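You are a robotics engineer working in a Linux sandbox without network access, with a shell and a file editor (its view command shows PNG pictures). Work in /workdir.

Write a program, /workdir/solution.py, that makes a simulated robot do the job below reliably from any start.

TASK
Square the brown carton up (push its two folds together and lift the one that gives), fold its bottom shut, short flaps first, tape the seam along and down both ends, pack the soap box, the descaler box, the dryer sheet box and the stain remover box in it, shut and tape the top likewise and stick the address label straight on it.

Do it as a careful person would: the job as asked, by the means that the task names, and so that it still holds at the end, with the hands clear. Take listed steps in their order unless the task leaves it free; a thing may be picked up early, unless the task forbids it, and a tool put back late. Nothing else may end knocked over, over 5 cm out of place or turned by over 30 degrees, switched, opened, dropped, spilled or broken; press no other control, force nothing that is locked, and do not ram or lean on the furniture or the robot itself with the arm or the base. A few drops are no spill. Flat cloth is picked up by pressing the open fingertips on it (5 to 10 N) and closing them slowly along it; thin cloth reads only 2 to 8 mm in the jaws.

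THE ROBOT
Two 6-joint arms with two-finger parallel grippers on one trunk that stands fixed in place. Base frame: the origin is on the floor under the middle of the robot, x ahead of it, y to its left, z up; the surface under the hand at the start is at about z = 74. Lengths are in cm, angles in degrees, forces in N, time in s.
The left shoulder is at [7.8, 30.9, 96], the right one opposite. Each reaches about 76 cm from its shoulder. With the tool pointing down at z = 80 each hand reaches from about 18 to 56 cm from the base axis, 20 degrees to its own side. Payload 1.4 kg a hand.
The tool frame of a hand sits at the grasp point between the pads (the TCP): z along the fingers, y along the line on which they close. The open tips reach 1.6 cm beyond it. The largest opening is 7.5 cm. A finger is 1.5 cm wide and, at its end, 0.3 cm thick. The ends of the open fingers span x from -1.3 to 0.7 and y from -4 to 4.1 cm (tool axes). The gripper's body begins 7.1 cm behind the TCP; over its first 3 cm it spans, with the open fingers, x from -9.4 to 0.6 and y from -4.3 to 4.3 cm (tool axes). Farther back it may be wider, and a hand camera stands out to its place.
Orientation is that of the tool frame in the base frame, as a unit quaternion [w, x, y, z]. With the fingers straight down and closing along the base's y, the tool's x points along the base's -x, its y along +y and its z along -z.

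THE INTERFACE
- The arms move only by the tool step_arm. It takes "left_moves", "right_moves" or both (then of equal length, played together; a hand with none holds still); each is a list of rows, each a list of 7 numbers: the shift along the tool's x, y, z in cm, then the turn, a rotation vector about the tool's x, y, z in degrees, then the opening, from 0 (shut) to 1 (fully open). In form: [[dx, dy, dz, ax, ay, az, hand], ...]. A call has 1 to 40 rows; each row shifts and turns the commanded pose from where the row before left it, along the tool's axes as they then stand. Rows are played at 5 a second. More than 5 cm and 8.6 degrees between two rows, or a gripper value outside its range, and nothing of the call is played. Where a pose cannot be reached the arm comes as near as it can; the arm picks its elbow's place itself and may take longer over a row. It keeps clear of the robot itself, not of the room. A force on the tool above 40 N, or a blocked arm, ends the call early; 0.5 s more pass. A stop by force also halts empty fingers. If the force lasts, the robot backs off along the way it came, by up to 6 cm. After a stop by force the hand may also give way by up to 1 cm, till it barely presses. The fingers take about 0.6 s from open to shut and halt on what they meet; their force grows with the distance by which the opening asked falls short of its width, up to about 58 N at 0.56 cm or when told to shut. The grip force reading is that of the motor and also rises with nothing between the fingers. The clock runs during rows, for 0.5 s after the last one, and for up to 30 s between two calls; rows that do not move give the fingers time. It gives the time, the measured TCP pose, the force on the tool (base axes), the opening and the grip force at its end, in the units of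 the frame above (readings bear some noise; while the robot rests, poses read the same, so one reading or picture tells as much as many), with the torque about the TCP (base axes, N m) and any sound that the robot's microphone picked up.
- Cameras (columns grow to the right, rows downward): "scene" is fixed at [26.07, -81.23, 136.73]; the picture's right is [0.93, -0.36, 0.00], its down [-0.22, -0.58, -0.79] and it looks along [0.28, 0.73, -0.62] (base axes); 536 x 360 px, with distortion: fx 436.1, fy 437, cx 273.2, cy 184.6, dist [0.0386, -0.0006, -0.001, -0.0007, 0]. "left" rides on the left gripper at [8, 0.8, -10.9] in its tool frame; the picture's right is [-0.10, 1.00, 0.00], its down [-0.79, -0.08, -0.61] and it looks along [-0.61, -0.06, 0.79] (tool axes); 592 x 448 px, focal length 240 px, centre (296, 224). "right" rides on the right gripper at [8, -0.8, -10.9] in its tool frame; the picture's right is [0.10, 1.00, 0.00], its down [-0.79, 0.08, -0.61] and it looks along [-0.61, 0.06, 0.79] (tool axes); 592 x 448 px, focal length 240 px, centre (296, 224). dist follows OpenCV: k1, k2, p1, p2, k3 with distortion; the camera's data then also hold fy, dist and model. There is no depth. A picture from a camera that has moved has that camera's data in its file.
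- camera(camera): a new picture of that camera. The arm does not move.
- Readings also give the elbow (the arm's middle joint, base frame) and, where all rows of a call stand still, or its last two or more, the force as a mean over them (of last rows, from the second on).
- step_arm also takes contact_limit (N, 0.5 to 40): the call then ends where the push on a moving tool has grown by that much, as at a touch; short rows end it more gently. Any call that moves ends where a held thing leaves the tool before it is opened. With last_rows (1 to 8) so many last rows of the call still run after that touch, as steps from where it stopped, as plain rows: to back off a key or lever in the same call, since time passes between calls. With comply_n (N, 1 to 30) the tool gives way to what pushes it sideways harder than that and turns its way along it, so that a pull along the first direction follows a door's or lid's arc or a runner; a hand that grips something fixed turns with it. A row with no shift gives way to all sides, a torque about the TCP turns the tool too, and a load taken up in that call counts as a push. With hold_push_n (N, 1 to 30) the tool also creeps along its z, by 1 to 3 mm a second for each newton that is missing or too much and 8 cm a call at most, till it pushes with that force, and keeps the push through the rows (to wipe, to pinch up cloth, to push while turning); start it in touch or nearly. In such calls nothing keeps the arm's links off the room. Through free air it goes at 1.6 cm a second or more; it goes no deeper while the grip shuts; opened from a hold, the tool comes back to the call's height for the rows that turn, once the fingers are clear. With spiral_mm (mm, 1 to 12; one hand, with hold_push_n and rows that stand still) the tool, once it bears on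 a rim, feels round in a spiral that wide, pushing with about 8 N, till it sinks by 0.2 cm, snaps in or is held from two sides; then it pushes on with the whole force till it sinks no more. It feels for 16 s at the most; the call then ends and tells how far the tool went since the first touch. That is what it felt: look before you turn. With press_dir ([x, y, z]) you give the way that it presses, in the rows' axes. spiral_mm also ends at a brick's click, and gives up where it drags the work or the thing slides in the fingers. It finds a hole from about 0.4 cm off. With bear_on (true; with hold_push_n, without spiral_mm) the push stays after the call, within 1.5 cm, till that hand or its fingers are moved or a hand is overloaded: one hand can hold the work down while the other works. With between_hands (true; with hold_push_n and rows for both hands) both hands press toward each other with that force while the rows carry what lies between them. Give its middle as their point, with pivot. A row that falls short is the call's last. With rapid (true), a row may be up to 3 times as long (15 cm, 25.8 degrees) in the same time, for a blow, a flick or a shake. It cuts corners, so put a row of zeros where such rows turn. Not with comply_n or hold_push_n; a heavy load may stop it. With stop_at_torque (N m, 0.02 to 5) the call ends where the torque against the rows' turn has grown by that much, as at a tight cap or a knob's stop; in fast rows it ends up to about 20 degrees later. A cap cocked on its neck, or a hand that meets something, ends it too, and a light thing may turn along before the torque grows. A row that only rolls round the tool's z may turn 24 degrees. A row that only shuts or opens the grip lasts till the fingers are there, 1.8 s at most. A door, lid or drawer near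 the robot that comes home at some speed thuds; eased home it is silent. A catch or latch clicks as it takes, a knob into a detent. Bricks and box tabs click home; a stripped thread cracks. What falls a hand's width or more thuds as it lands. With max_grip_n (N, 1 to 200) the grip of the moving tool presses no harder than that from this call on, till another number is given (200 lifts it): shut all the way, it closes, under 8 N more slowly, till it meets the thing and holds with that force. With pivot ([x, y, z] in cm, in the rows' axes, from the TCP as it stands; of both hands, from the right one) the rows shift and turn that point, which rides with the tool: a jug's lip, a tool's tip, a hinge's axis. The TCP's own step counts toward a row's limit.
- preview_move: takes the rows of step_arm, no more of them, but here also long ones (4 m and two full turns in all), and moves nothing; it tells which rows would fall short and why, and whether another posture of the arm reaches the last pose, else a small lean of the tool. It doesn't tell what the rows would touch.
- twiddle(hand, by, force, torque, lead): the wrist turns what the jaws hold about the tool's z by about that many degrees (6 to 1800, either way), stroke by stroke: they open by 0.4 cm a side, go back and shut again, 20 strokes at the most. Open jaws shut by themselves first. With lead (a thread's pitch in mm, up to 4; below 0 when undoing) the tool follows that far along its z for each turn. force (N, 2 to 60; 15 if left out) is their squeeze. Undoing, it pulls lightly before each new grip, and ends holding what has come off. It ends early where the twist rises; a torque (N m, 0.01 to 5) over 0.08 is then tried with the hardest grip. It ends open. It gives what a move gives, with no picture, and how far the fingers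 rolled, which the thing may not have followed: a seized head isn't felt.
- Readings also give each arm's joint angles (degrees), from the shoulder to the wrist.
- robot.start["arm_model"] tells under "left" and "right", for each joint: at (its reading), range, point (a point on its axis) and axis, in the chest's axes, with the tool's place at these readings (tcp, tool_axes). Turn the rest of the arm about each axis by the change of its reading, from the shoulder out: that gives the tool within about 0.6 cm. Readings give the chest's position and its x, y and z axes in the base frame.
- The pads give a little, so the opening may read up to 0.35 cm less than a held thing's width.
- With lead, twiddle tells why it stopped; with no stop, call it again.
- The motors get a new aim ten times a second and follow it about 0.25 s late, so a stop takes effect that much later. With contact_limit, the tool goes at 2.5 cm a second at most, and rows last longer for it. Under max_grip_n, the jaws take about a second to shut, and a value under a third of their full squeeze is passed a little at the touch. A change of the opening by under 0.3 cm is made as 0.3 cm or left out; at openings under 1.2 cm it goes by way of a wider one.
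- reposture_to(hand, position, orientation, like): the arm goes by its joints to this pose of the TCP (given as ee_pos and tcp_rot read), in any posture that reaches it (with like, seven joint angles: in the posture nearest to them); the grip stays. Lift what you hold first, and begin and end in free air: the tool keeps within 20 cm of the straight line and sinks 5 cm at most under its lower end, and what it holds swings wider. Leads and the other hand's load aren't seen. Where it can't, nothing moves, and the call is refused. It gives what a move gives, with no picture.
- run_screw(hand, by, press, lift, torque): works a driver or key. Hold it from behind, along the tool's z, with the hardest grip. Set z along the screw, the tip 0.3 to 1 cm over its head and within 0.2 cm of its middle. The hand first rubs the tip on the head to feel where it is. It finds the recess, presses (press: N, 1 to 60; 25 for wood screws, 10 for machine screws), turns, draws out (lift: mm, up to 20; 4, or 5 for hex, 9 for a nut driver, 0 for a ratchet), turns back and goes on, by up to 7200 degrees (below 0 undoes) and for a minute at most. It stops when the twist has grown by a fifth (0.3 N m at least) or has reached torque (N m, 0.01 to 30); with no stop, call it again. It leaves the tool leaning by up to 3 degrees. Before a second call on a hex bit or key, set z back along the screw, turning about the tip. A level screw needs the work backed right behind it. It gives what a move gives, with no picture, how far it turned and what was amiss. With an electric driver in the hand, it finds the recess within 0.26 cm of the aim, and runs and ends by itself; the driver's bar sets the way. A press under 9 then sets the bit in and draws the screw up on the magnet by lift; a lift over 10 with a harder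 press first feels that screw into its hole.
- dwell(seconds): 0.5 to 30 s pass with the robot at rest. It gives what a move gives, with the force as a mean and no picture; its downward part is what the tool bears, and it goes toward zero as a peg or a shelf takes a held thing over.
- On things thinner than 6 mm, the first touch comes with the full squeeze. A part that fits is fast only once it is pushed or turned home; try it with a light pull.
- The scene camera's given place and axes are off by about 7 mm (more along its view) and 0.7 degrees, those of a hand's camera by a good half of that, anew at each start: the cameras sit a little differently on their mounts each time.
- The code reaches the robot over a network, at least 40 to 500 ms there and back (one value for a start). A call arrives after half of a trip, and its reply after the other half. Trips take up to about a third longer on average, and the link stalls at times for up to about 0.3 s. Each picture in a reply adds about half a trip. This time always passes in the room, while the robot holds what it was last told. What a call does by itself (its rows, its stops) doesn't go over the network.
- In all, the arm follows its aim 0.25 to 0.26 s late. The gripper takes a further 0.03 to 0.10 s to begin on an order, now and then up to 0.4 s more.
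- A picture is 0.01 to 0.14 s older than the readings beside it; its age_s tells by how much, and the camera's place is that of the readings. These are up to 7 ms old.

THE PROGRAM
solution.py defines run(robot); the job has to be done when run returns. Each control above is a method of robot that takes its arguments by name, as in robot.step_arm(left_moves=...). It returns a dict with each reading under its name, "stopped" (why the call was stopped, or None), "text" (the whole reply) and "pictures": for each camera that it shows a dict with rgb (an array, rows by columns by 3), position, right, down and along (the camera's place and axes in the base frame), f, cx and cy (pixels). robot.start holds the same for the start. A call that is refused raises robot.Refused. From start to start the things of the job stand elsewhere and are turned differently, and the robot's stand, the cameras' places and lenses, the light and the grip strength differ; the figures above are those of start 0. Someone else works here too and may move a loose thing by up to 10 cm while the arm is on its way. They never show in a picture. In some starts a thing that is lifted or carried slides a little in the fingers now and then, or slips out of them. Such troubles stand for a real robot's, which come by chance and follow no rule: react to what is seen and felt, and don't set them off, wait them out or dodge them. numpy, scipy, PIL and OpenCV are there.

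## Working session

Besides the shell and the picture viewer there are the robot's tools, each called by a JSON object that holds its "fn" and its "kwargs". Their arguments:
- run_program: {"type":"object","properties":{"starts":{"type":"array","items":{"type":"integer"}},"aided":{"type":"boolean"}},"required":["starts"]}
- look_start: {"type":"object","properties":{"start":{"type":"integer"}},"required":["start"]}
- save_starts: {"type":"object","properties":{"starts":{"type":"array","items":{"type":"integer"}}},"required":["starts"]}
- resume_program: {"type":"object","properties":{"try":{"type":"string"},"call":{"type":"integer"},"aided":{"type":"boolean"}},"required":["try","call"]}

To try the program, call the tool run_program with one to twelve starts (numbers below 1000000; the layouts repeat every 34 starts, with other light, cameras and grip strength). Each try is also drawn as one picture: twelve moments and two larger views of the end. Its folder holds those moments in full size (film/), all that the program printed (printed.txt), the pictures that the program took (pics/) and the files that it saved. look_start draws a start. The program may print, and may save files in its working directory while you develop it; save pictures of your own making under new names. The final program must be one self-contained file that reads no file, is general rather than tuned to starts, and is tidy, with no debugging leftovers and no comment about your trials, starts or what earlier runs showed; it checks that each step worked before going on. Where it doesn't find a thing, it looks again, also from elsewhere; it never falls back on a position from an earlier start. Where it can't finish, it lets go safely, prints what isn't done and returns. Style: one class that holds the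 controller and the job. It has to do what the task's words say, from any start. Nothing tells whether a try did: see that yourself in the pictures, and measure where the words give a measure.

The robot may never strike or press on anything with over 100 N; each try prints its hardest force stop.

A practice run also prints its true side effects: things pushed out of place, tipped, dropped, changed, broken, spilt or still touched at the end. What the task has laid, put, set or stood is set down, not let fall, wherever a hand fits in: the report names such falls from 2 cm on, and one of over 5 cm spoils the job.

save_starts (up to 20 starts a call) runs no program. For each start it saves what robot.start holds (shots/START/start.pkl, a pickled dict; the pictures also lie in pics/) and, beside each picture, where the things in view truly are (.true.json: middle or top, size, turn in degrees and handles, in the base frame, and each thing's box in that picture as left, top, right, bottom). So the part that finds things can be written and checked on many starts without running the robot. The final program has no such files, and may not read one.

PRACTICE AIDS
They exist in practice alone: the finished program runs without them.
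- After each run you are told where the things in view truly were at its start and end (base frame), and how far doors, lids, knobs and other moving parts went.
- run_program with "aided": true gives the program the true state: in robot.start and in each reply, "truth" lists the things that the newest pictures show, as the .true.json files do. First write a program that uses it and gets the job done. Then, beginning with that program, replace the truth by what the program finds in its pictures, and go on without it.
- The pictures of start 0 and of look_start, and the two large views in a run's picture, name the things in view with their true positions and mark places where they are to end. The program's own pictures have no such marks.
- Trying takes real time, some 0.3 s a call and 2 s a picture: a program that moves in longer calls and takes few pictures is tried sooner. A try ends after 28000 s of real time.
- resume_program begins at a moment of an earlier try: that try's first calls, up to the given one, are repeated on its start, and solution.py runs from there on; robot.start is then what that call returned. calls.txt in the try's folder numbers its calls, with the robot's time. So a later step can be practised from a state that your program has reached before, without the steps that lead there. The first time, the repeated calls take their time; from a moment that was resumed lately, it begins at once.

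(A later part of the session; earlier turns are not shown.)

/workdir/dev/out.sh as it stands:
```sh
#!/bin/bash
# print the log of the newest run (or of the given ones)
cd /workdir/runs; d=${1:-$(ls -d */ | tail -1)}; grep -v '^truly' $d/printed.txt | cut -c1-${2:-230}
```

{"fn": "resume_program", "kwargs": {"try": "062_start3", "call": 197, "aided": true}}

```text
start 3: the program ran to its end; ended at 658 s after 83 calls; force stops 0; side effects: none; picture: runs/064_start3/film.png
truly, at the start (base frame, cm): brown carton middle [42.4, -1.5, 74.2], turned -90.0 degrees; soap box middle [29.6, 16.2, 75.6], turned 169.0 degrees; brown carton inside top [37.9, -1.5, 81.8], turned -90.0 degrees; descaler box middle [44.7, 35.2, 76.1], turned 68.0 degrees; dryer sheet box middle [46.5, 22.9, 75.8], turned 116.0 degrees; stain remover box middle [57.9, 13.4, 75.8], turned -13.0 degrees; address label middle [56.9, 25.5, 81.5], turned -90.0 degrees; brown carton back bottom flap middle [33.5, -16.5, 75.1], turned to 0.0 degrees (shut 90.0, open 0.0); brown carton front bottom flap middle [33.5, -1.5, 74.2], turned to 0.0 degrees (shut 90.0, open 0.0); brown carton left bottom flap middle [33.9, 1.5, 74.8], turned to 0.0 degrees (shut 90.0, open 0.0); brown carton right bottom flap middle [33.9, -19.5, 74.4], turned to -0.0 degrees (shut 90.0, open 0.0); brown carton back wall middle [42.4, -16.5, 75.1], turned to 178.0 degrees (shut 90.0, open 0.0); brown carton left wall middle [42.4, 1.5, 74.8], turned to 2.0 degrees (shut 90.0, open 0.0); brown carton right wall middle [42.4, -19.5, 74.4], turned to 2.0 degrees (shut 90.0, open 0.0); brown carton back top flap middle [51.3, -16.5, 75.1], turned to 0.0 degrees (shut 90.0, open 0.0); brown carton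 front top flap middle [51.3, -1.5, 74.2], turned to 0.0 degrees (shut 90.0, open 0.0)
truly, at the end (base frame, cm): brown carton middle [50.9, -19.9, 79.2], turned -91.0 degrees; soap box middle [47.2, -14.0, 76.3], turned 87.0 degrees; descaler box middle [40.9, -23.8, 77.1], turned 93.0 degrees; dryer sheet box middle [46.9, -23.7, 76.5], turned 89.0 degrees; stain remover box middle [41.4, -15.1, 76.7], turned 89.0 degrees; address label middle [56.9, 25.5, 81.5], turned -90.0 degrees; brown carton back top flap middle [35.6, -19.7, 88.1], turned to 1.2 degrees (shut 90.0, open 0.0); brown carton right top flap middle [43.0, -30.5, 87.7], turned to -0.0 degrees (shut 90.0, open 0.0); brown carton left top flap middle [43.4, -9.2, 87.7], turned to 1.5 degrees (shut 90.0, open 0.0); brown carton front top flap middle [50.8, -19.9, 88.1], turned to 1.4 degrees (shut 90.0, open 0.0); brown carton back wall middle [35.5, -19.7, 79.2], turned to 90.1 degrees (shut 90.0, open 0.0); brown carton right wall middle [43.0, -30.5, 79.2], turned to 89.9 degrees (shut 90.0, open 0.0); brown carton left wall middle [43.4, -9.1, 79.2], turned to 89.9 degrees (shut 90.0, open 0.0); brown carton right bottom flap middle [43.1, -26.7, 74.6], turned to 89.8 degrees (shut 90.0, open 0.0); brown carton front bottom flap middle [47.1, -19.9, 74.2], turned to 90.1 degrees (shut 90.0, open 0.0); pump housing middle [37.5, 56.0, 77.2], turned -90.0 degrees
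truly, parts that move: brown carton back bottom flap turns from 90 (shut) to 0 (open) degrees: 0 at the start, 0 to 90.2 on the way, 90.1 at the end; brown carton front bottom flap turns from 90 (shut) to 0 (open) degrees: 0 at the start, 0 to 90.2 on the way, 90.1 at the end; brown carton left bottom flap turns from 90 (shut) to 0 (open) degrees: 0 at the start, 0 to 89.9 on the way, 89.8 at the end; brown carton right bottom flap turns from 90 (shut) to 0 (open) degrees: -0 at the start, -0 to 89.9 on the way, 89.8 at the end; brown carton back wall turns from 90 (shut) to 0 (open) degrees: 178 at the start, 90.1 to 178 on the way, 90.1 at the end; brown carton left wall turns from 90 (shut) to 0 (open) degrees: 2 at the start, 2 to 89.9 on the way, 89.9 at the end; brown carton right wall turns from 90 (shut) to 0 (open) degrees: 2 at the start, 2 to 89.9 on the way, 89.9 at the end; brown carton back top flap turns from 90 (shut) to 0 (open) degrees: 0 at the start, 0 to 1.3 on the way, 1.2 at the end
:876/pack:891 R[ 44.3 -12.1  80.3] e4.7 F3 g4.94 C[ 43.6 -19.8  79.9] y89 uz-0 w85 sk0  
#258 put_in:877/pack:891 R[ 43.2 -14.3  94.1] e0.5 F1 g4.93 C[ 43.2 -19.8  79.2] y89 uz0 w90 sk0  
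#259 travel:293/park:901/pack:894 R[ 22.5 -55.   98.7] e0.5 F2 g7.50 C[ 43.1 -19.8  79.2] y89 uz-0 w90 sk0  
   chose plan_grasp left cost 0.1 base [0.15]
#260 travel:293/take_box:804/move_box:831/pack:895 L[45.3 35.6 86.3] e0.4 F3 g7.20 C[ 43.1 -19.8  79.2] y89 uz-0 w90 sk0  
   saw descaler box off [0. 0. 0.] 0
   chose plan_grasp left cost 0.1 base [0.15]
#262 take_box:810/move_box:831/pack:895 L[45.4 35.8 76.4] e0.6 F1 g6.90 C[ 43.1 -19.8  79.2] y89 uz-0 w90 sk0  
#263 grip:221/take_box:811/move_box:831/pack:895 L[45.2 35.8 76.2] e0.3 F1 g4.77 C[ 43.1 -19.8  79.2] y89 uz-0 w90 sk0  
#264 take_box:812/move_box:831/pack:895 L[44.9 35.9 83.7] e0.6 F3 g4.77 C[ 43.1 -19.8  79.2] y89 uz-0 w90 sk0  
#265 travel:293/move_box:844/pack:895 L[31.5 -0.8 83.4] e0.3 F2 g4.77 C[ 43.2 -19.8  79.2] y89 uz-0 w90 sk0  
#266 move_box:845/pack:895 L[31.6 -0.9 76.4] e0.3 F2 g4.77 C[ 43.2 -19.8  79.2] y89 uz-0 w90 sk0  
#267 let_go:827/move_box:846/pack:895 L[31.7 -0.8 76.3] e0.4 F1 g6.78 C[ 43.2 -19.8  79.2] y89 uz-0 w90 sk0  
#268 move_box:848/pack:895 L[31.7 -0.8 84.9] e0.7 F1 g6.78 C[ 43.2 -19.8  79.2] y89 uz-0 w90 sk0  
#269 travel:293/park:901/pack:888 L[25.4 48.3 97.8] e0.5 F2 g7.48 C[ 43.1 -19.8  79.2] y89 uz-0 w90 sk0  
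   chose plan_grasp right cost 0.0 base [0]
#270 travel:293/take_box:804/pack:889 R[28.9 -0.2 86.4] e0.3 F1 g6.89 C[ 43.2 -19.8  79.2] y89 uz-0 w90 sk0  
   saw descaler box off [0.6 0.7 0. ] -1
   chose plan_grasp right cost 0.0 base [0]
#272 take_box:810/pack:889 R[29.5  0.4 76.4] e0.3 F2 g6.89 C[ 43.2 -19.8  79.2] y89 uz-0 w90 sk0  
#273 grip:221/take_box:811/pack:889 R[29.5  0.4 76.2] e0.1 F2 g4.75 C[ 43.2 -19.8  79.2] y89 uz-0 w90 sk0  
#274 take_box:812/pack:889 R[29.4  0.2 83.4] e0.8 F3 g4.75 C[ 43.2 -19.8  79.2] y89 uz-0 w90 sk0  
#275 travel:293/put_in:874/pack:891 R[ 42.5 -25.   94.7] e0.2 F4 g4.75 C[ 43.2 -19.8  79.2] y89 uz-0 w90 sk0  
#276 put_in:875/pack:891 R[ 43.8 -25.8  80.8] e4.6 F3 g4.75 C[ 43.5 -19.8  79.7] y89 uz0 w87 sk0 ft-5 
#277 let_go:827/put_in:876/pack:891 R[ 43.8 -25.8  80.8] e4.6 F4 g5.74 C[ 43.4 -19.8  79.6] y89 uz0 w87 sk0 ft-7 
#278 put_in:877/pack:891 R[ 42.9 -25.   94.5] e0.5 F3 g5.74 C[ 43.2 -19.8  79.2] y89 uz-0 w90 sk0  
CKPT end call 278
#279 travel:293 R[ 39.4 -19.7  92. ] e0.4 F1 g7.50 C[ 43.2 -19.8  79.2] y89 uz-0 w90 sk0
```

```bash
cd /workdir; dev/out.sh | grep -v "chose\|travel" | sed 's/ uz-\?0 w90 sk-\?0//; s/pack:[0-9]*//' | cut -c1-150
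```

```text
   saw carton off [ 0. -0.  0.] yaw 0.0 skew -0.1->-0.1
CKPT pack call 197
== pack
   saw soap box off [0. 0. 0.] 0
#201 take_box:810/move_box:831/ L[30.2 17.2 75.8] e0.5 F0 g7.20 C[ 43.  -19.7  79.2] y89  
#202 grip:221/take_box:811/move_box:831/ L[30.2 17.3 75.6] e0.4 F1 g5.07 C[ 43.  -19.7  79.2] y89  
#203 take_box:812/move_box:831/ L[29.7 17.4 83.2] e0.6 F4 g5.07 C[ 43.  -19.7  79.2] y89  
#205 move_box:845/ L[31.7 -0.8 76. ] e0.4 F1 g5.07 C[ 43.  -19.7  79.2] y89  
#206 let_go:827/move_box:846/ L[31.6 -0.8 75.8] e0.4 F1 g6.97 C[ 43.  -19.7  79.2] y89  
#207 move_box:848/ L[31.6 -0.7 84.4] e0.7 F1 g6.97 C[ 43.  -19.7  79.2] y89  
   saw soap box off [0.2 1.  0. ] 0
#211 take_box:810/ R[29.3  0.9 75.9] e0.5 F1 g7.15 C[ 43.  -19.8  79.2] y89  
#212 grip:221/take_box:811/ R[29.2  0.7 75.7] e0.3 F1 g5.00 C[ 43.  -19.8  79.2] y89  
#213 take_box:812/ R[28.8  0.5 83. ] e0.6 F3 g5.00 C[ 43.  -19.8  79.2] y89  
#215 put_in:875/ R[ 46.4 -12.1  78.1] e0.6 F2 g5.00 C[ 43.1 -19.8  79.2] y89  
#216 let_go:827/put_in:876/ R[ 46.6 -12.   78.2] e0.7 F2 g5.89 C[ 43.1 -19.8  79.2] y89  
#217 put_in:877/ R[ 42.9 -14.2  95.3] e0.3 F1 g5.89 C[ 43.1 -19.8  79.2] y89  
   saw dryer sheet box off [0. 0. 0.] -0
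#221 take_box:810/move_box:831/ L[45.9 24.6 77.6] e2.1 F10 g7.43 C[ 43.  -19.8  79.2] y89  
#222 grip:221/take_box:811/move_box:831/ L[46.1 24.6 76.4] e1.0 F3 g5.11 C[ 43.  -19.8  79.2] y89  
#223 take_box:812/move_box:831/ L[45.6 24.5 83.1] e0.6 F2 g5.11 C[ 43.  -19.8  79.2] y89  
#225 move_box:845/ L[29.9 -0.  76.7] e0.9 F5 g5.11 C[ 43.1 -19.8  79.2] y89  
#226 let_go:827/move_box:846/ L[29.9 -0.  76.5] e0.7 F2 g7.21 C[ 43.1 -19.8  79.2] y89  
#227 move_box:848/ L[29.7  0.2 84.4] e0.7 F2 g7.21 C[ 43.1 -19.8  79.2] y89  
   saw dryer sheet box off [1.  0.6 0. ] -2
#231 take_box:810/ R[34.1 -1.3 75.9] e0.5 F1 g7.50 C[ 43.  -19.8  79.2] y89  
#232 grip:221/take_box:811/ R[34.1 -1.3 75.8] e0.4 F1 g5.12 C[ 43.  -19.8  79.2] y89  
#233 take_box:812/ R[34.2 -1.8 83.3] e0.4 F1 g5.12 C[ 43.1 -19.8  79.2] y89  
#235 put_in:875/ R[ 46.4 -26.6  77.8] e0.6 F2 g5.12 C[ 43.1 -19.9  79.2] y89  
#236 let_go:827/put_in:876/ R[ 46.3 -26.7  77.7] e0.4 F0 g6.13 C[ 43.2 -19.8  79.2] y89  
#237 put_in:877/ R[ 42.7 -25.2  95. ] e0.5 F3 g6.13 C[ 43.2 -19.8  79.2] y89  
   saw stain remover box off [0. 0. 0.] 0
#241 take_box:810/move_box:831/ L[60.4 13.3 76.3] e0.6 F2 g6.90 C[ 43.2 -19.8  79.2] y89  
#242 grip:221/take_box:811/move_box:831/ L[60.4 13.3 76.3] e0.6 F1 g4.33 C[ 43.2 -19.8  79.2] y89  
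#243 take_box:812/move_box:831/ L[60.  13.5 82.9] e0.9 F1 g4.28 C[ 43.2 -19.8  79.2] y89  
#245 move_box:845/ L[33.3 -1.8 76.5] e0.7 F1 g4.03 C[ 43.1 -19.8  79.2] y89  
#246 let_go:827/move_box:846/ L[33.3 -1.7 76.4] e0.7 F1 g6.03 C[ 43.1 -19.8  79.2] y89  
#247 move_box:848/ L[33.  -1.8 84.6] e0.6 F2 g6.03 C[ 43.1 -19.8  79.2] y89  
   saw stain remover box off [0.7 1.  0. ] -1
#252 take_box:810/ R[33.7 -1.2 75.7] e0.1 F1 g6.30 C[ 43.1 -19.8  79.2] y89  
#253 grip:221/take_box:811/ R[33.7 -1.3 75.6] e0.1 F1 g3.93 C[ 43.1 -19.8  79.2] y89  
#254 take_box:812/ R[33.5 -1.6 83. ] e0.7 F3 g3.93 C[ 43.1 -19.8  79.2] y89  
#256 put_in:875/ R[ 44.2 -12.2  80.3] e4.7 F3 g3.93 C[ 43.6 -19.8  79.9] y89 uz-0 w85 sk0  
#257 let_go:827/put_in:876/ R[ 44.3 -12.1  80.3] e4.7 F3 g4.94 C[ 43.6 -19.8  79.9] y89 uz-0 w85 sk0  
#258 put_in:877/ R[ 43.2 -14.3  94.1] e0.5 F1 g4.93 C[ 43.2 -19.8  79.2] y89  
   saw descaler box off [0. 0. 0.] 0
#262 take_box:810/move_box:831/ L[45.4 35.8 76.4] e0.6 F1 g6.90 C[ 43.1 -19.8  79.2] y89  
#263 grip:221/take_box:811/move_box:831/ L[45.2 35.8 76.2] e0.3 F1 g4.77 C[ 43.1 -19.8  79.2] y89  
#264 take_box:812/move_box:831/ L[44.9 35.9 83.7] e0.6 F3 g4.77 C[ 43.1 -19.8  79.2] y89  
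#266 move_box:845/ L[31.6 -0.9 76.4] e0.3 F2 g4.77 C[ 43.2 -19.8  79.2] y89  
#267 let_go:827/move_box:846/ L[31.7 -0.8 76.3] e0.4 F1 g6.78 C[ 43.2 -19.8  79.2] y89  
#268 move_box:848/ L[31.7 -0.8 84.9] e0.7 F1 g6.78 C[ 43.2 -19.8  79.2] y89  
   saw descaler box off [0.6 0.7 0. ] -1
#272 take_box:810/ R[29.5  0.4 76.4] e0.3 F2 g6.89 C[ 43.2 -19.8  79.2] y89  
#273 grip:221/take_box:811/ R[29.5  0.4 76.2] e0.1 F2 g4.75 C[ 43.2 -19.8  79.2] y89  
#274 take_box:812/ R[29.4  0.2 83.4] e0.8 F3 g4.75 C[ 43.2 -19.8  79.2] y89  
#276 put_in:875/ R[ 43.8 -25.8  80.8] e4.6 F3 g4.75 C[ 43.5 -19.8  79.7] y89 uz0 w87 sk0 ft-5 
#277 let_go:827/put_in:876/ R[ 43.8 -25.8  80.8] e4.6 F4 g5.74 C[ 43.4 -19.8  79.6] y89 uz0 w87 sk0 ft-7 
#278 put_in:877/ R[ 42.9 -25.   94.5] e0.5 F3 g5.74 C[ 43.2 -19.8  79.2] y89  
CKPT end call 278
```

```bash
cd /workdir; ls; wc -l src/*.py dev/*.py; cat solution.py
```

```text
dev
pics
runs
shots
solution.py
src
start0
tmp
tools_mont.py
   125 src/a_base.py
    29 src/b_things.py
   140 src/c_control.py
   607 src/e_job.py
     3 dev/build.py
   189 dev/ctl.py
    23 dev/ctl0.py
    19 dev/dry.py
    22 dev/exp_flaps.py
    40 dev/exp_tape1.py
    25 dev/exp_tape2.py
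    26 dev/exp_tape3.py
    33 dev/fast.py
    42 dev/fitcol.py
    26 dev/flipkin.py
    35 dev/hand.py
   163 dev/harness.py
   901 dev/job.py
    62 dev/kin.py
    28 dev/layouts.py
     5 dev/mock.py
    18 dev/mont.py
    21 dev/rollerlog.py
    37 dev/tapekin.py
    47 dev/viz.py
  2666 total
import sys; sys.path.insert(0,'/workdir/dev')
from harness import *
def run(robot):
    p=Dev(robot,'/workdir/runs/062_start3/end.pkl'); p.pictures=False
    p.survey(); p.table_edge=25
    p.see_carton()
    stages(p,['pack'])
    p.travel(RIGHT,p.at(0,4,8),down(0,10),1); p.shoot('right')
```

```bash
cd /workdir; cat src/a_base.py src/b_things.py src/c_control.py
```

```text
"""Set up a flat carton, tape its bottom, pack four boxes, tape its top and label it.

Lengths are in cm, angles in degrees and forces in N, all in the base frame.
"""
import re

import cv2
import numpy as np
from scipy.optimize import least_squares
from scipy.spatial.transform import Rotation

X, Y, Z = np.eye(3)
ZERO = np.zeros(3)
LEFT, RIGHT = 'left', 'right'
OTHER = {LEFT: RIGHT, RIGHT: LEFT}
TABLE = 74.0


def vec(*values):
    return np.array(values, float)


def norm(v):
    return np.linalg.norm(v, axis=-1)


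def sin(deg):
    return np.sin(np.radians(deg))


def cos(deg):
    return np.cos(np.radians(deg))


def heading(v):
    return np.degrees(np.arctan2(v[1], v[0]))


def wrap(deg, period=360):
    return (deg + period / 2) % period - period / 2


def spin(rotvec):
    return cv2.Rodrigues(np.radians(np.asarray(rotvec, float)))[0]


def rot(axis, deg):
    return spin(axis * deg)


def turn_between(a, b):
    """Rotation vector from a to b, in the axes of a."""
    return np.degrees(Rotation.from_matrix(a.T @ b).as_rotvec())


def down(yaw=0, tilt=0, roll=0):
    """Tool pointing down, tilted towards the heading yaw; without roll the camera is behind."""
    return rot(Z, yaw) @ rot(Y, 180 - tilt) @ rot(Z, roll)


# The arms. Joints: yaw, shoulder, elbow, wrist pitch, wrist swing, roll.
MOUNT = {LEFT: vec(6, 30, 96), RIGHT: vec(6, -30, 96)}
UPPER_ARM, FOREARM, ELBOW_OFFSET, WRIST = 26.4, 24.5, 6.0, 7.4
FLANGE = vec(4.4, 0, 16.62)
LOWEST, HIGHEST = vec(-148, -88, 25, -88, -88, -118), vec(148, 118, 175, 88, 88, 118)
STIFFNESS = vec(80, 80, 80, 10, 10, 10) * 100  # N cm per radian
TIP = vec(-0.3, 0, 1.6)
FINGER_BALLS = vec((-0.3, 0.2, 0.7, 1), (-0.9, 0.5, -1.5, 1.5), (-1.8, 0.9, -4, 2.3))
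HAND_BALLS = vec((-2, 2.2, -8.3, 2.7), (-2, -2.2, -8.3, 2.7), (-7, 2.2, -8.3, 2.7), (-7, -2.2, -8.3, 2.7),
                 (-4.4, 0, -12.5, 3.5), (-4.4, 0, -16.6, 4), (1, 0, -11.6, 1.6), (4.5, 0, -11.6, 1.6),
                 (8.6, 0, -11.7, 2.4))
LINK_RADII = vec(4, 4, 3.3, 3.3, 3.5, 4.5, 4, 4)
TRUNK = [(vec(0, 0, 88.3), np.eye(3), vec(15.3, 40, 1.2))] + [(p - 3 * Z, np.eye(3), vec(5, 5, 4.5)) for p in MOUNT.values()]


def forward(hand, joints):
    """TCP position, tool axes and points along the links, for one posture or many."""
    q = np.moveaxis(np.asarray(joints, float), -1, 0)

    def ray(a):
        return np.stack([sin(a) * cos(q[0]), sin(a) * sin(q[0]), cos(a) + 0 * q[0]], -1)

    fore, pitch = q[1] + q[2], q[1] + q[2] + q[3]
    shoulder = MOUNT[hand] + 2 * ray(90)
    elbow = shoulder + UPPER_ARM * ray(q[1])
    wrist = elbow + FOREARM * ray(fore) + ELBOW_OFFSET * ray(fore - 90)
    axes = (Rotation.from_euler('ZYX', np.stack([q[0], pitch, q[4]], -1), degrees=True)
            * Rotation.from_rotvec(q[5][..., None] * Z, degrees=True)).as_matrix()
    links = ([wrist + 3.7 * ray(pitch)] + [wrist - d * ray(fore) for d in (0, 7, 14, 21)]
             + [shoulder + t * (elbow - shoulder) for t in (1, 0.7, 0.4)])
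    return wrist + WRIST * ray(pitch) + axes @ FLANGE, axes, np.stack(links, -2)


def inverse(hand, tcp, axes):
    """Joint angles for a TCP pose, and how far they stay inside their limits."""
    w = tcp - axes @ FLANGE - MOUNT[hand]
    yaw = heading(w)
    m = rot(Z, -yaw) @ axes
    pitch = (heading((m[2, 2], m[0, 2])) + 90) % 360 - 90
    out, up = np.hypot(w[0], w[1]) - 2 - WRIST * sin(pitch), w[2] - WRIST * cos(pitch)
    span, lower = np.hypot(out, up), np.hypot(FOREARM, ELBOW_OFFSET)
    bend = np.degrees(np.arccos(np.clip((span**2 - UPPER_ARM**2 - lower**2) / (2 * UPPER_ARM * lower), -1, 1)))
    shoulder = heading((up, out)) - heading((UPPER_ARM + lower * cos(bend), lower * sin(bend)))
    elbow = bend + heading((FOREARM, ELBOW_OFFSET))
    q = vec(yaw, shoulder, elbow, pitch - shoulder - elbow,
            -np.degrees(np.arcsin(np.clip(m[1, 2], -1, 1))), heading((m[1, 1], m[1, 0])))
    return q, min((q - LOWEST).min(), (HIGHEST - q).min()) - 5 * max(0, span - UPPER_ARM - lower)


def pushing(hand, p, axes, force, moment=ZERO, point=TIP, max_lag=30):
    """Aim at which the soft arm, with its point held at p, exerts this force and moment (N cm)."""
    q = inverse(hand, p - axes @ point, axes)[0]
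    tcp, r, _ = forward(hand, np.vstack([q, q + np.degrees(1e-4) * np.eye(6)]))
    at = tcp + r @ point
    torque = ((at[1:] - at[0]) @ force + Rotation.from_matrix(r[1:] @ r[0].T).as_rotvec() @ moment) / 1e-4
    lag = np.degrees(torque / STIFFNESS)
    tcp, r, _ = forward(hand, q + lag * min(1, max_lag / max(np.abs(lag).max(), 1e-6)))
    return tcp + r @ point, r


def box_distance(points, box):
    centre, axes, half = box
    d = np.abs((points - centre) @ axes) - half
    return norm(np.maximum(d, 0)) + np.minimum(d.max(-1), 0)


# The carton: u along its long side, v along its short side, w along the tube.
HALF_LONG, HALF_SHORT, HALF_HIGH, FLAP = 10.65, 7.6, 5.05, 7.4
SHORT_HINGE, LID = 4.7, 0.6  # short flaps' hinges above the middle; shut flaps' top above those hinges
OPEN, SHUT = (0, 0, 0, 0), (90, 90, 90, 90)  # flap angles: left, right, far, near
FOLD_YAW, TAPE_YAW = 90, 128

BOXES = {'soap box': vec(8.2, 5.0, 3.2), 'descaler box': vec(8.0, 4.8, 4.2),
         'dryer sheet box': vec(8.5, 5.2, 3.6), 'stain remover box': vec(7.5, 4.0, 3.6)}

# The tape gun, from a point on its handle: x towards the head, z up while it lies.
ROLLER, ROLL, GUN_MIDDLE, GUN_MASS_CENTRE = vec(23.5, -3.3, 0), vec(13.2, 2.55, 0), vec(9.4, 1.75, 0), vec(12, 1, 0)
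GUN_WEIGHT, GUN_HEIGHT = 4.5, 2.9
GUN_BALLS = vec((-5, 0, 0, 2), (-1, 0, 0, 2), (6, 0, 0, 2), (*ROLL, 5.8), (19, -1, 0, 3), (*ROLLER, 2.7))
GUN_GRIP = (vec(5.5, 0, -2), down(0, 20, 180))
GUN_TURNING_GRIP = (vec(4, 0, -2), down(0, 35))

LABEL = vec(7.6, 11.4, 0.1)
LABEL_HEIGHT = 7.5


def working_gun(yaw, lean):
    """Axes of the gun standing on its roller, its handle leaning towards the heading yaw."""
    return rot(Z, yaw) @ rot(Y, lean) @ np.column_stack([-Z, -X, Y])



PARKED = {LEFT: (vec(25, 48, 98), down(35, 10)), RIGHT: (vec(22, -55, 99), down(-55, 15))}
BOX_GRIP, FLOOR = 15, 0.8

class Packer:
    def __init__(self, robot):
        self.robot = robot
        self.reading = robot.start
        self.aim = {hand: (*self.pose(hand), 1.0) for hand in OTHER}
        self.load = {hand: np.zeros((0, 4)) for hand in OTHER}  # balls round what a hand holds
        self.obstacles = {}
        self.sounds = ''
        self.random = np.random.default_rng(0)

    # ------------------------------------------------------------------ moving

    def pose(self, hand):
        w, x, y, z = self.reading[hand + '_tcp_rot']
        return vec(*self.reading[hand + '_ee_pos']), Rotation.from_quat([x, y, z, w]).as_matrix()

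    def tip(self, hand, point=TIP):
        tcp, axes = self.pose(hand)
        return tcp + axes @ point

    def gap(self, hand):
        return self.reading[hand + '_finger_gap']

    def force(self, hand):
        return vec(*self.reading[hand + '_force'])

    def play(self, paths, **options):
        """Play lists of (tcp, axes, opening), one entry a row. False if the robot ended early."""
        for first in range(0, len(next(iter(paths.values()))), 40):
            poses = {hand: [self.aim[hand]] + path[first:first + 40] for hand, path in paths.items()}
            rows = {hand + '_moves': [np.r_[a[1].T @ (b[0] - a[0]), turn_between(a[1], b[1]), np.clip(b[2], 0, 1)].tolist()
                                      for a, b in zip(way, way[1:])] for hand, way in poses.items()}
            self.reading = self.robot.step_arm(**rows, **options)
            self.sounds += ' ' + str(self.reading.get('heard', ''))
            ended = re.search(r'(?:stopped in|as far as the arm can:) row (\d+)', self.reading['text'])
            for hand, way in poses.items():
                self.aim[hand] = way[min(int(ended[1]), len(way) - 1) if ended else -1]
            if self.reading['stopped']:
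                for hand in OTHER:
                    self.aim[hand] = (*self.pose(hand), self.aim[hand][2])
            if ended or self.reading['stopped']:
                return False
        return True

    def move(self, left=None, right=None, step=3, turn=7, wait=0, point=TIP, **options):
        """Straight moves through waypoints (place of the point, axes, opening); None keeps a part."""
        ways = {hand: way if isinstance(way, list) else [way]
                for hand, way in ((LEFT, left), (RIGHT, right)) if way is not None}
        paths = {hand: [] for hand in ways}
        last = {hand: (self.aim[hand][0] + self.aim[hand][1] @ point, *self.aim[hand][1:]) for hand in ways}
        for index in range(max(map(len, ways.values()))):
            goal = {hand: [old if new is None else new
                           for new, old in zip((*way[min(index, len(way) - 1)], None, None), last[hand])]
                    for hand, way in ways.items()}
            turns = {hand: turn_between(last[hand][1], goal[hand][1]) for hand in ways}
            count = max(max(norm(goal[hand][0] - last[hand][0]) / step, norm(turns[hand]) / turn, 1) for hand in ways)
            for hand in ways:
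                (p0, r0, g0), (p1, _, g1) = last[hand], goal[hand]
                for t in np.linspace(0, 1, int(np.ceil(count - 1e-6)) + 1)[1:]:
                    axes = r0 @ spin(turns[hand] * t)
                    paths[hand].append((p0 + (p1 - p0) * t - axes @ point, axes, g0 + (g1 - g0) * t))
            last = goal
        return self.play({hand: path + path[-1:] * wait for hand, path in paths.items()}, **options)

    def grip(self, hand, opening, **options):
        return self.move(**{hand: (None, None, opening)}, wait=2, **options)

    def balls(self, hand, joints, opening):
        """Centres and radii of balls that cover the arm, the hand and its load."""
        fingers = FINGER_BALLS + vec(0, 3.75 * opening, 0, 0)
        tool = np.vstack([fingers, fingers * vec(1, -1, 1, 1), HAND_BALLS, self.load[hand]])
        tcp, axes, links = forward(hand, joints)
        centres = tcp[..., None, :] + tool[:, :3] @ np.swapaxes(axes, -1, -2)
        return np.concatenate([centres, links], -2), np.r_[tool[:, 3], LINK_RADII]

    def joints(self, hand):
        return inverse(hand, *self.aim[hand][:2])[0]

    def clearance(self, hand, joints, opening, ignore=()):
        """Distance of the arm in these postures from everything known."""
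        centres, radii = self.balls(hand, joints, opening)
        room = np.full(centres.shape[:-1], 20.0)
        if 'arm' not in ignore:
            other, other_radii = self.balls(OTHER[hand], self.joints(OTHER[hand]), self.aim[OTHER[hand]][2])
            flat = centres.reshape(-1, 3)
            squares = (flat**2).sum(1)[:, None] + (other**2).sum(1) - 2 * flat @ other.T
            room = (np.sqrt(np.maximum(squares, 0)) - other_radii).min(1).reshape(room.shape) - 1.5
        if 'table' not in ignore:
            room = np.minimum(room, centres[..., 2] - TABLE)
        for box in TRUNK + [box for name, box in self.obstacles.items() if name not in ignore]:
            room = np.minimum(room, box_distance(centres, box))
        return (room - radii).min(-1)

    def route(self, hand, goal, opening):
        """Joint corners of a short way to the goal posture that keeps clear of things, or None."""
        start = self.joints(hand)
        weight = vec(1, 1, 1, 0.5, 0.4, 0.25)
        allowed = min(1.5, self.clearance(hand, np.array([start, goal]), opening).min() - 0.4)

        def rate(vias):
            ends = np.broadcast_to([start, goal], (len(vias), 2, 6))
            corners = np.concatenate([ends[:, :1], vias, ends[:, 1:]], 1)
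            legs = np.diff(corners, axis=1)
            lengths = norm(legs * weight)
            samples = corners[:, :-1, None] + legs[:, :, None] * np.linspace(0, 1, 13)[1:, None]
            room = self.clearance(hand, samples.reshape(-1, 6), opening).reshape(samples.shape[:3])
            nearness = (np.maximum(3.5 - room, 0).mean(2) * lengths).sum(1)
            worst = room.min((1, 2))
            return lengths.sum(1) + 3 * nearness + 150 * np.maximum(allowed - worst, 0), worst

        best = start + (goal - start) * vec(0.25, 0.5, 0.75)[:, None]
        (cost,), (worst,) = rate(best[None])
        for attempt in range(24):
            if worst > 3 or (attempt >= 8 and worst >= allowed):
                break
            spread = (20, 14, 10, 7, 5, 12, 4, 3)[attempt % 8] / weight
            noise = self.random.normal(size=(50, 3, 6)) * 0.5 + self.random.normal(size=(50, 1, 6)) * 0.7
            vias = np.clip(best + noise * spread * self.random.random((50, 3, 1)), LOWEST + 5, HIGHEST - 5)
            costs, worsts = rate(vias)
            i = costs.argmin()
            if costs[i] < cost:
                best, cost, worst = vias[i], costs[i], worsts[i]
        return np.vstack([start, best, goal]) if worst >= allowed else None

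    def travel(self, hand, p, axes, opening=None, point=TIP, speed=1.0):
        """Go through free air to a pose, round whatever is in the way."""
        opening = self.aim[hand][2] if opening is None else opening
        goal, margin = inverse(hand, p - axes @ point, axes)
        corners = self.route(hand, goal, max(opening, self.aim[hand][2])) if margin > 0 else None
        if corners is None:
            raise RuntimeError(f'the {hand} arm has no clear way to {np.round(p)}')
        fine = np.vstack([corners[0]] + [np.linspace(a, b, 40)[1:] for a, b in zip(corners, corners[1:])])
        tcp, r, _ = forward(hand, fine)
        turned = np.degrees(Rotation.from_matrix(np.swapaxes(r[:-1], 1, 2) @ r[1:]).magnitude())
        rows = np.r_[0, np.cumsum(np.maximum(norm(np.diff(tcp, axis=0)) / 4.2, turned / 7.8) / speed + 1e-6)]
        picks = np.linspace(0, rows[-1], int(rows[-1]) + 2)[1:]
        tcp, r, _ = forward(hand, np.column_stack([np.interp(picks, rows, joint) for joint in fine.T]))
        if not self.play({hand: [(*pose, opening) for pose in zip(tcp, r)]}):
            raise RuntimeError(f'the {hand} arm was stopped on its way')
```

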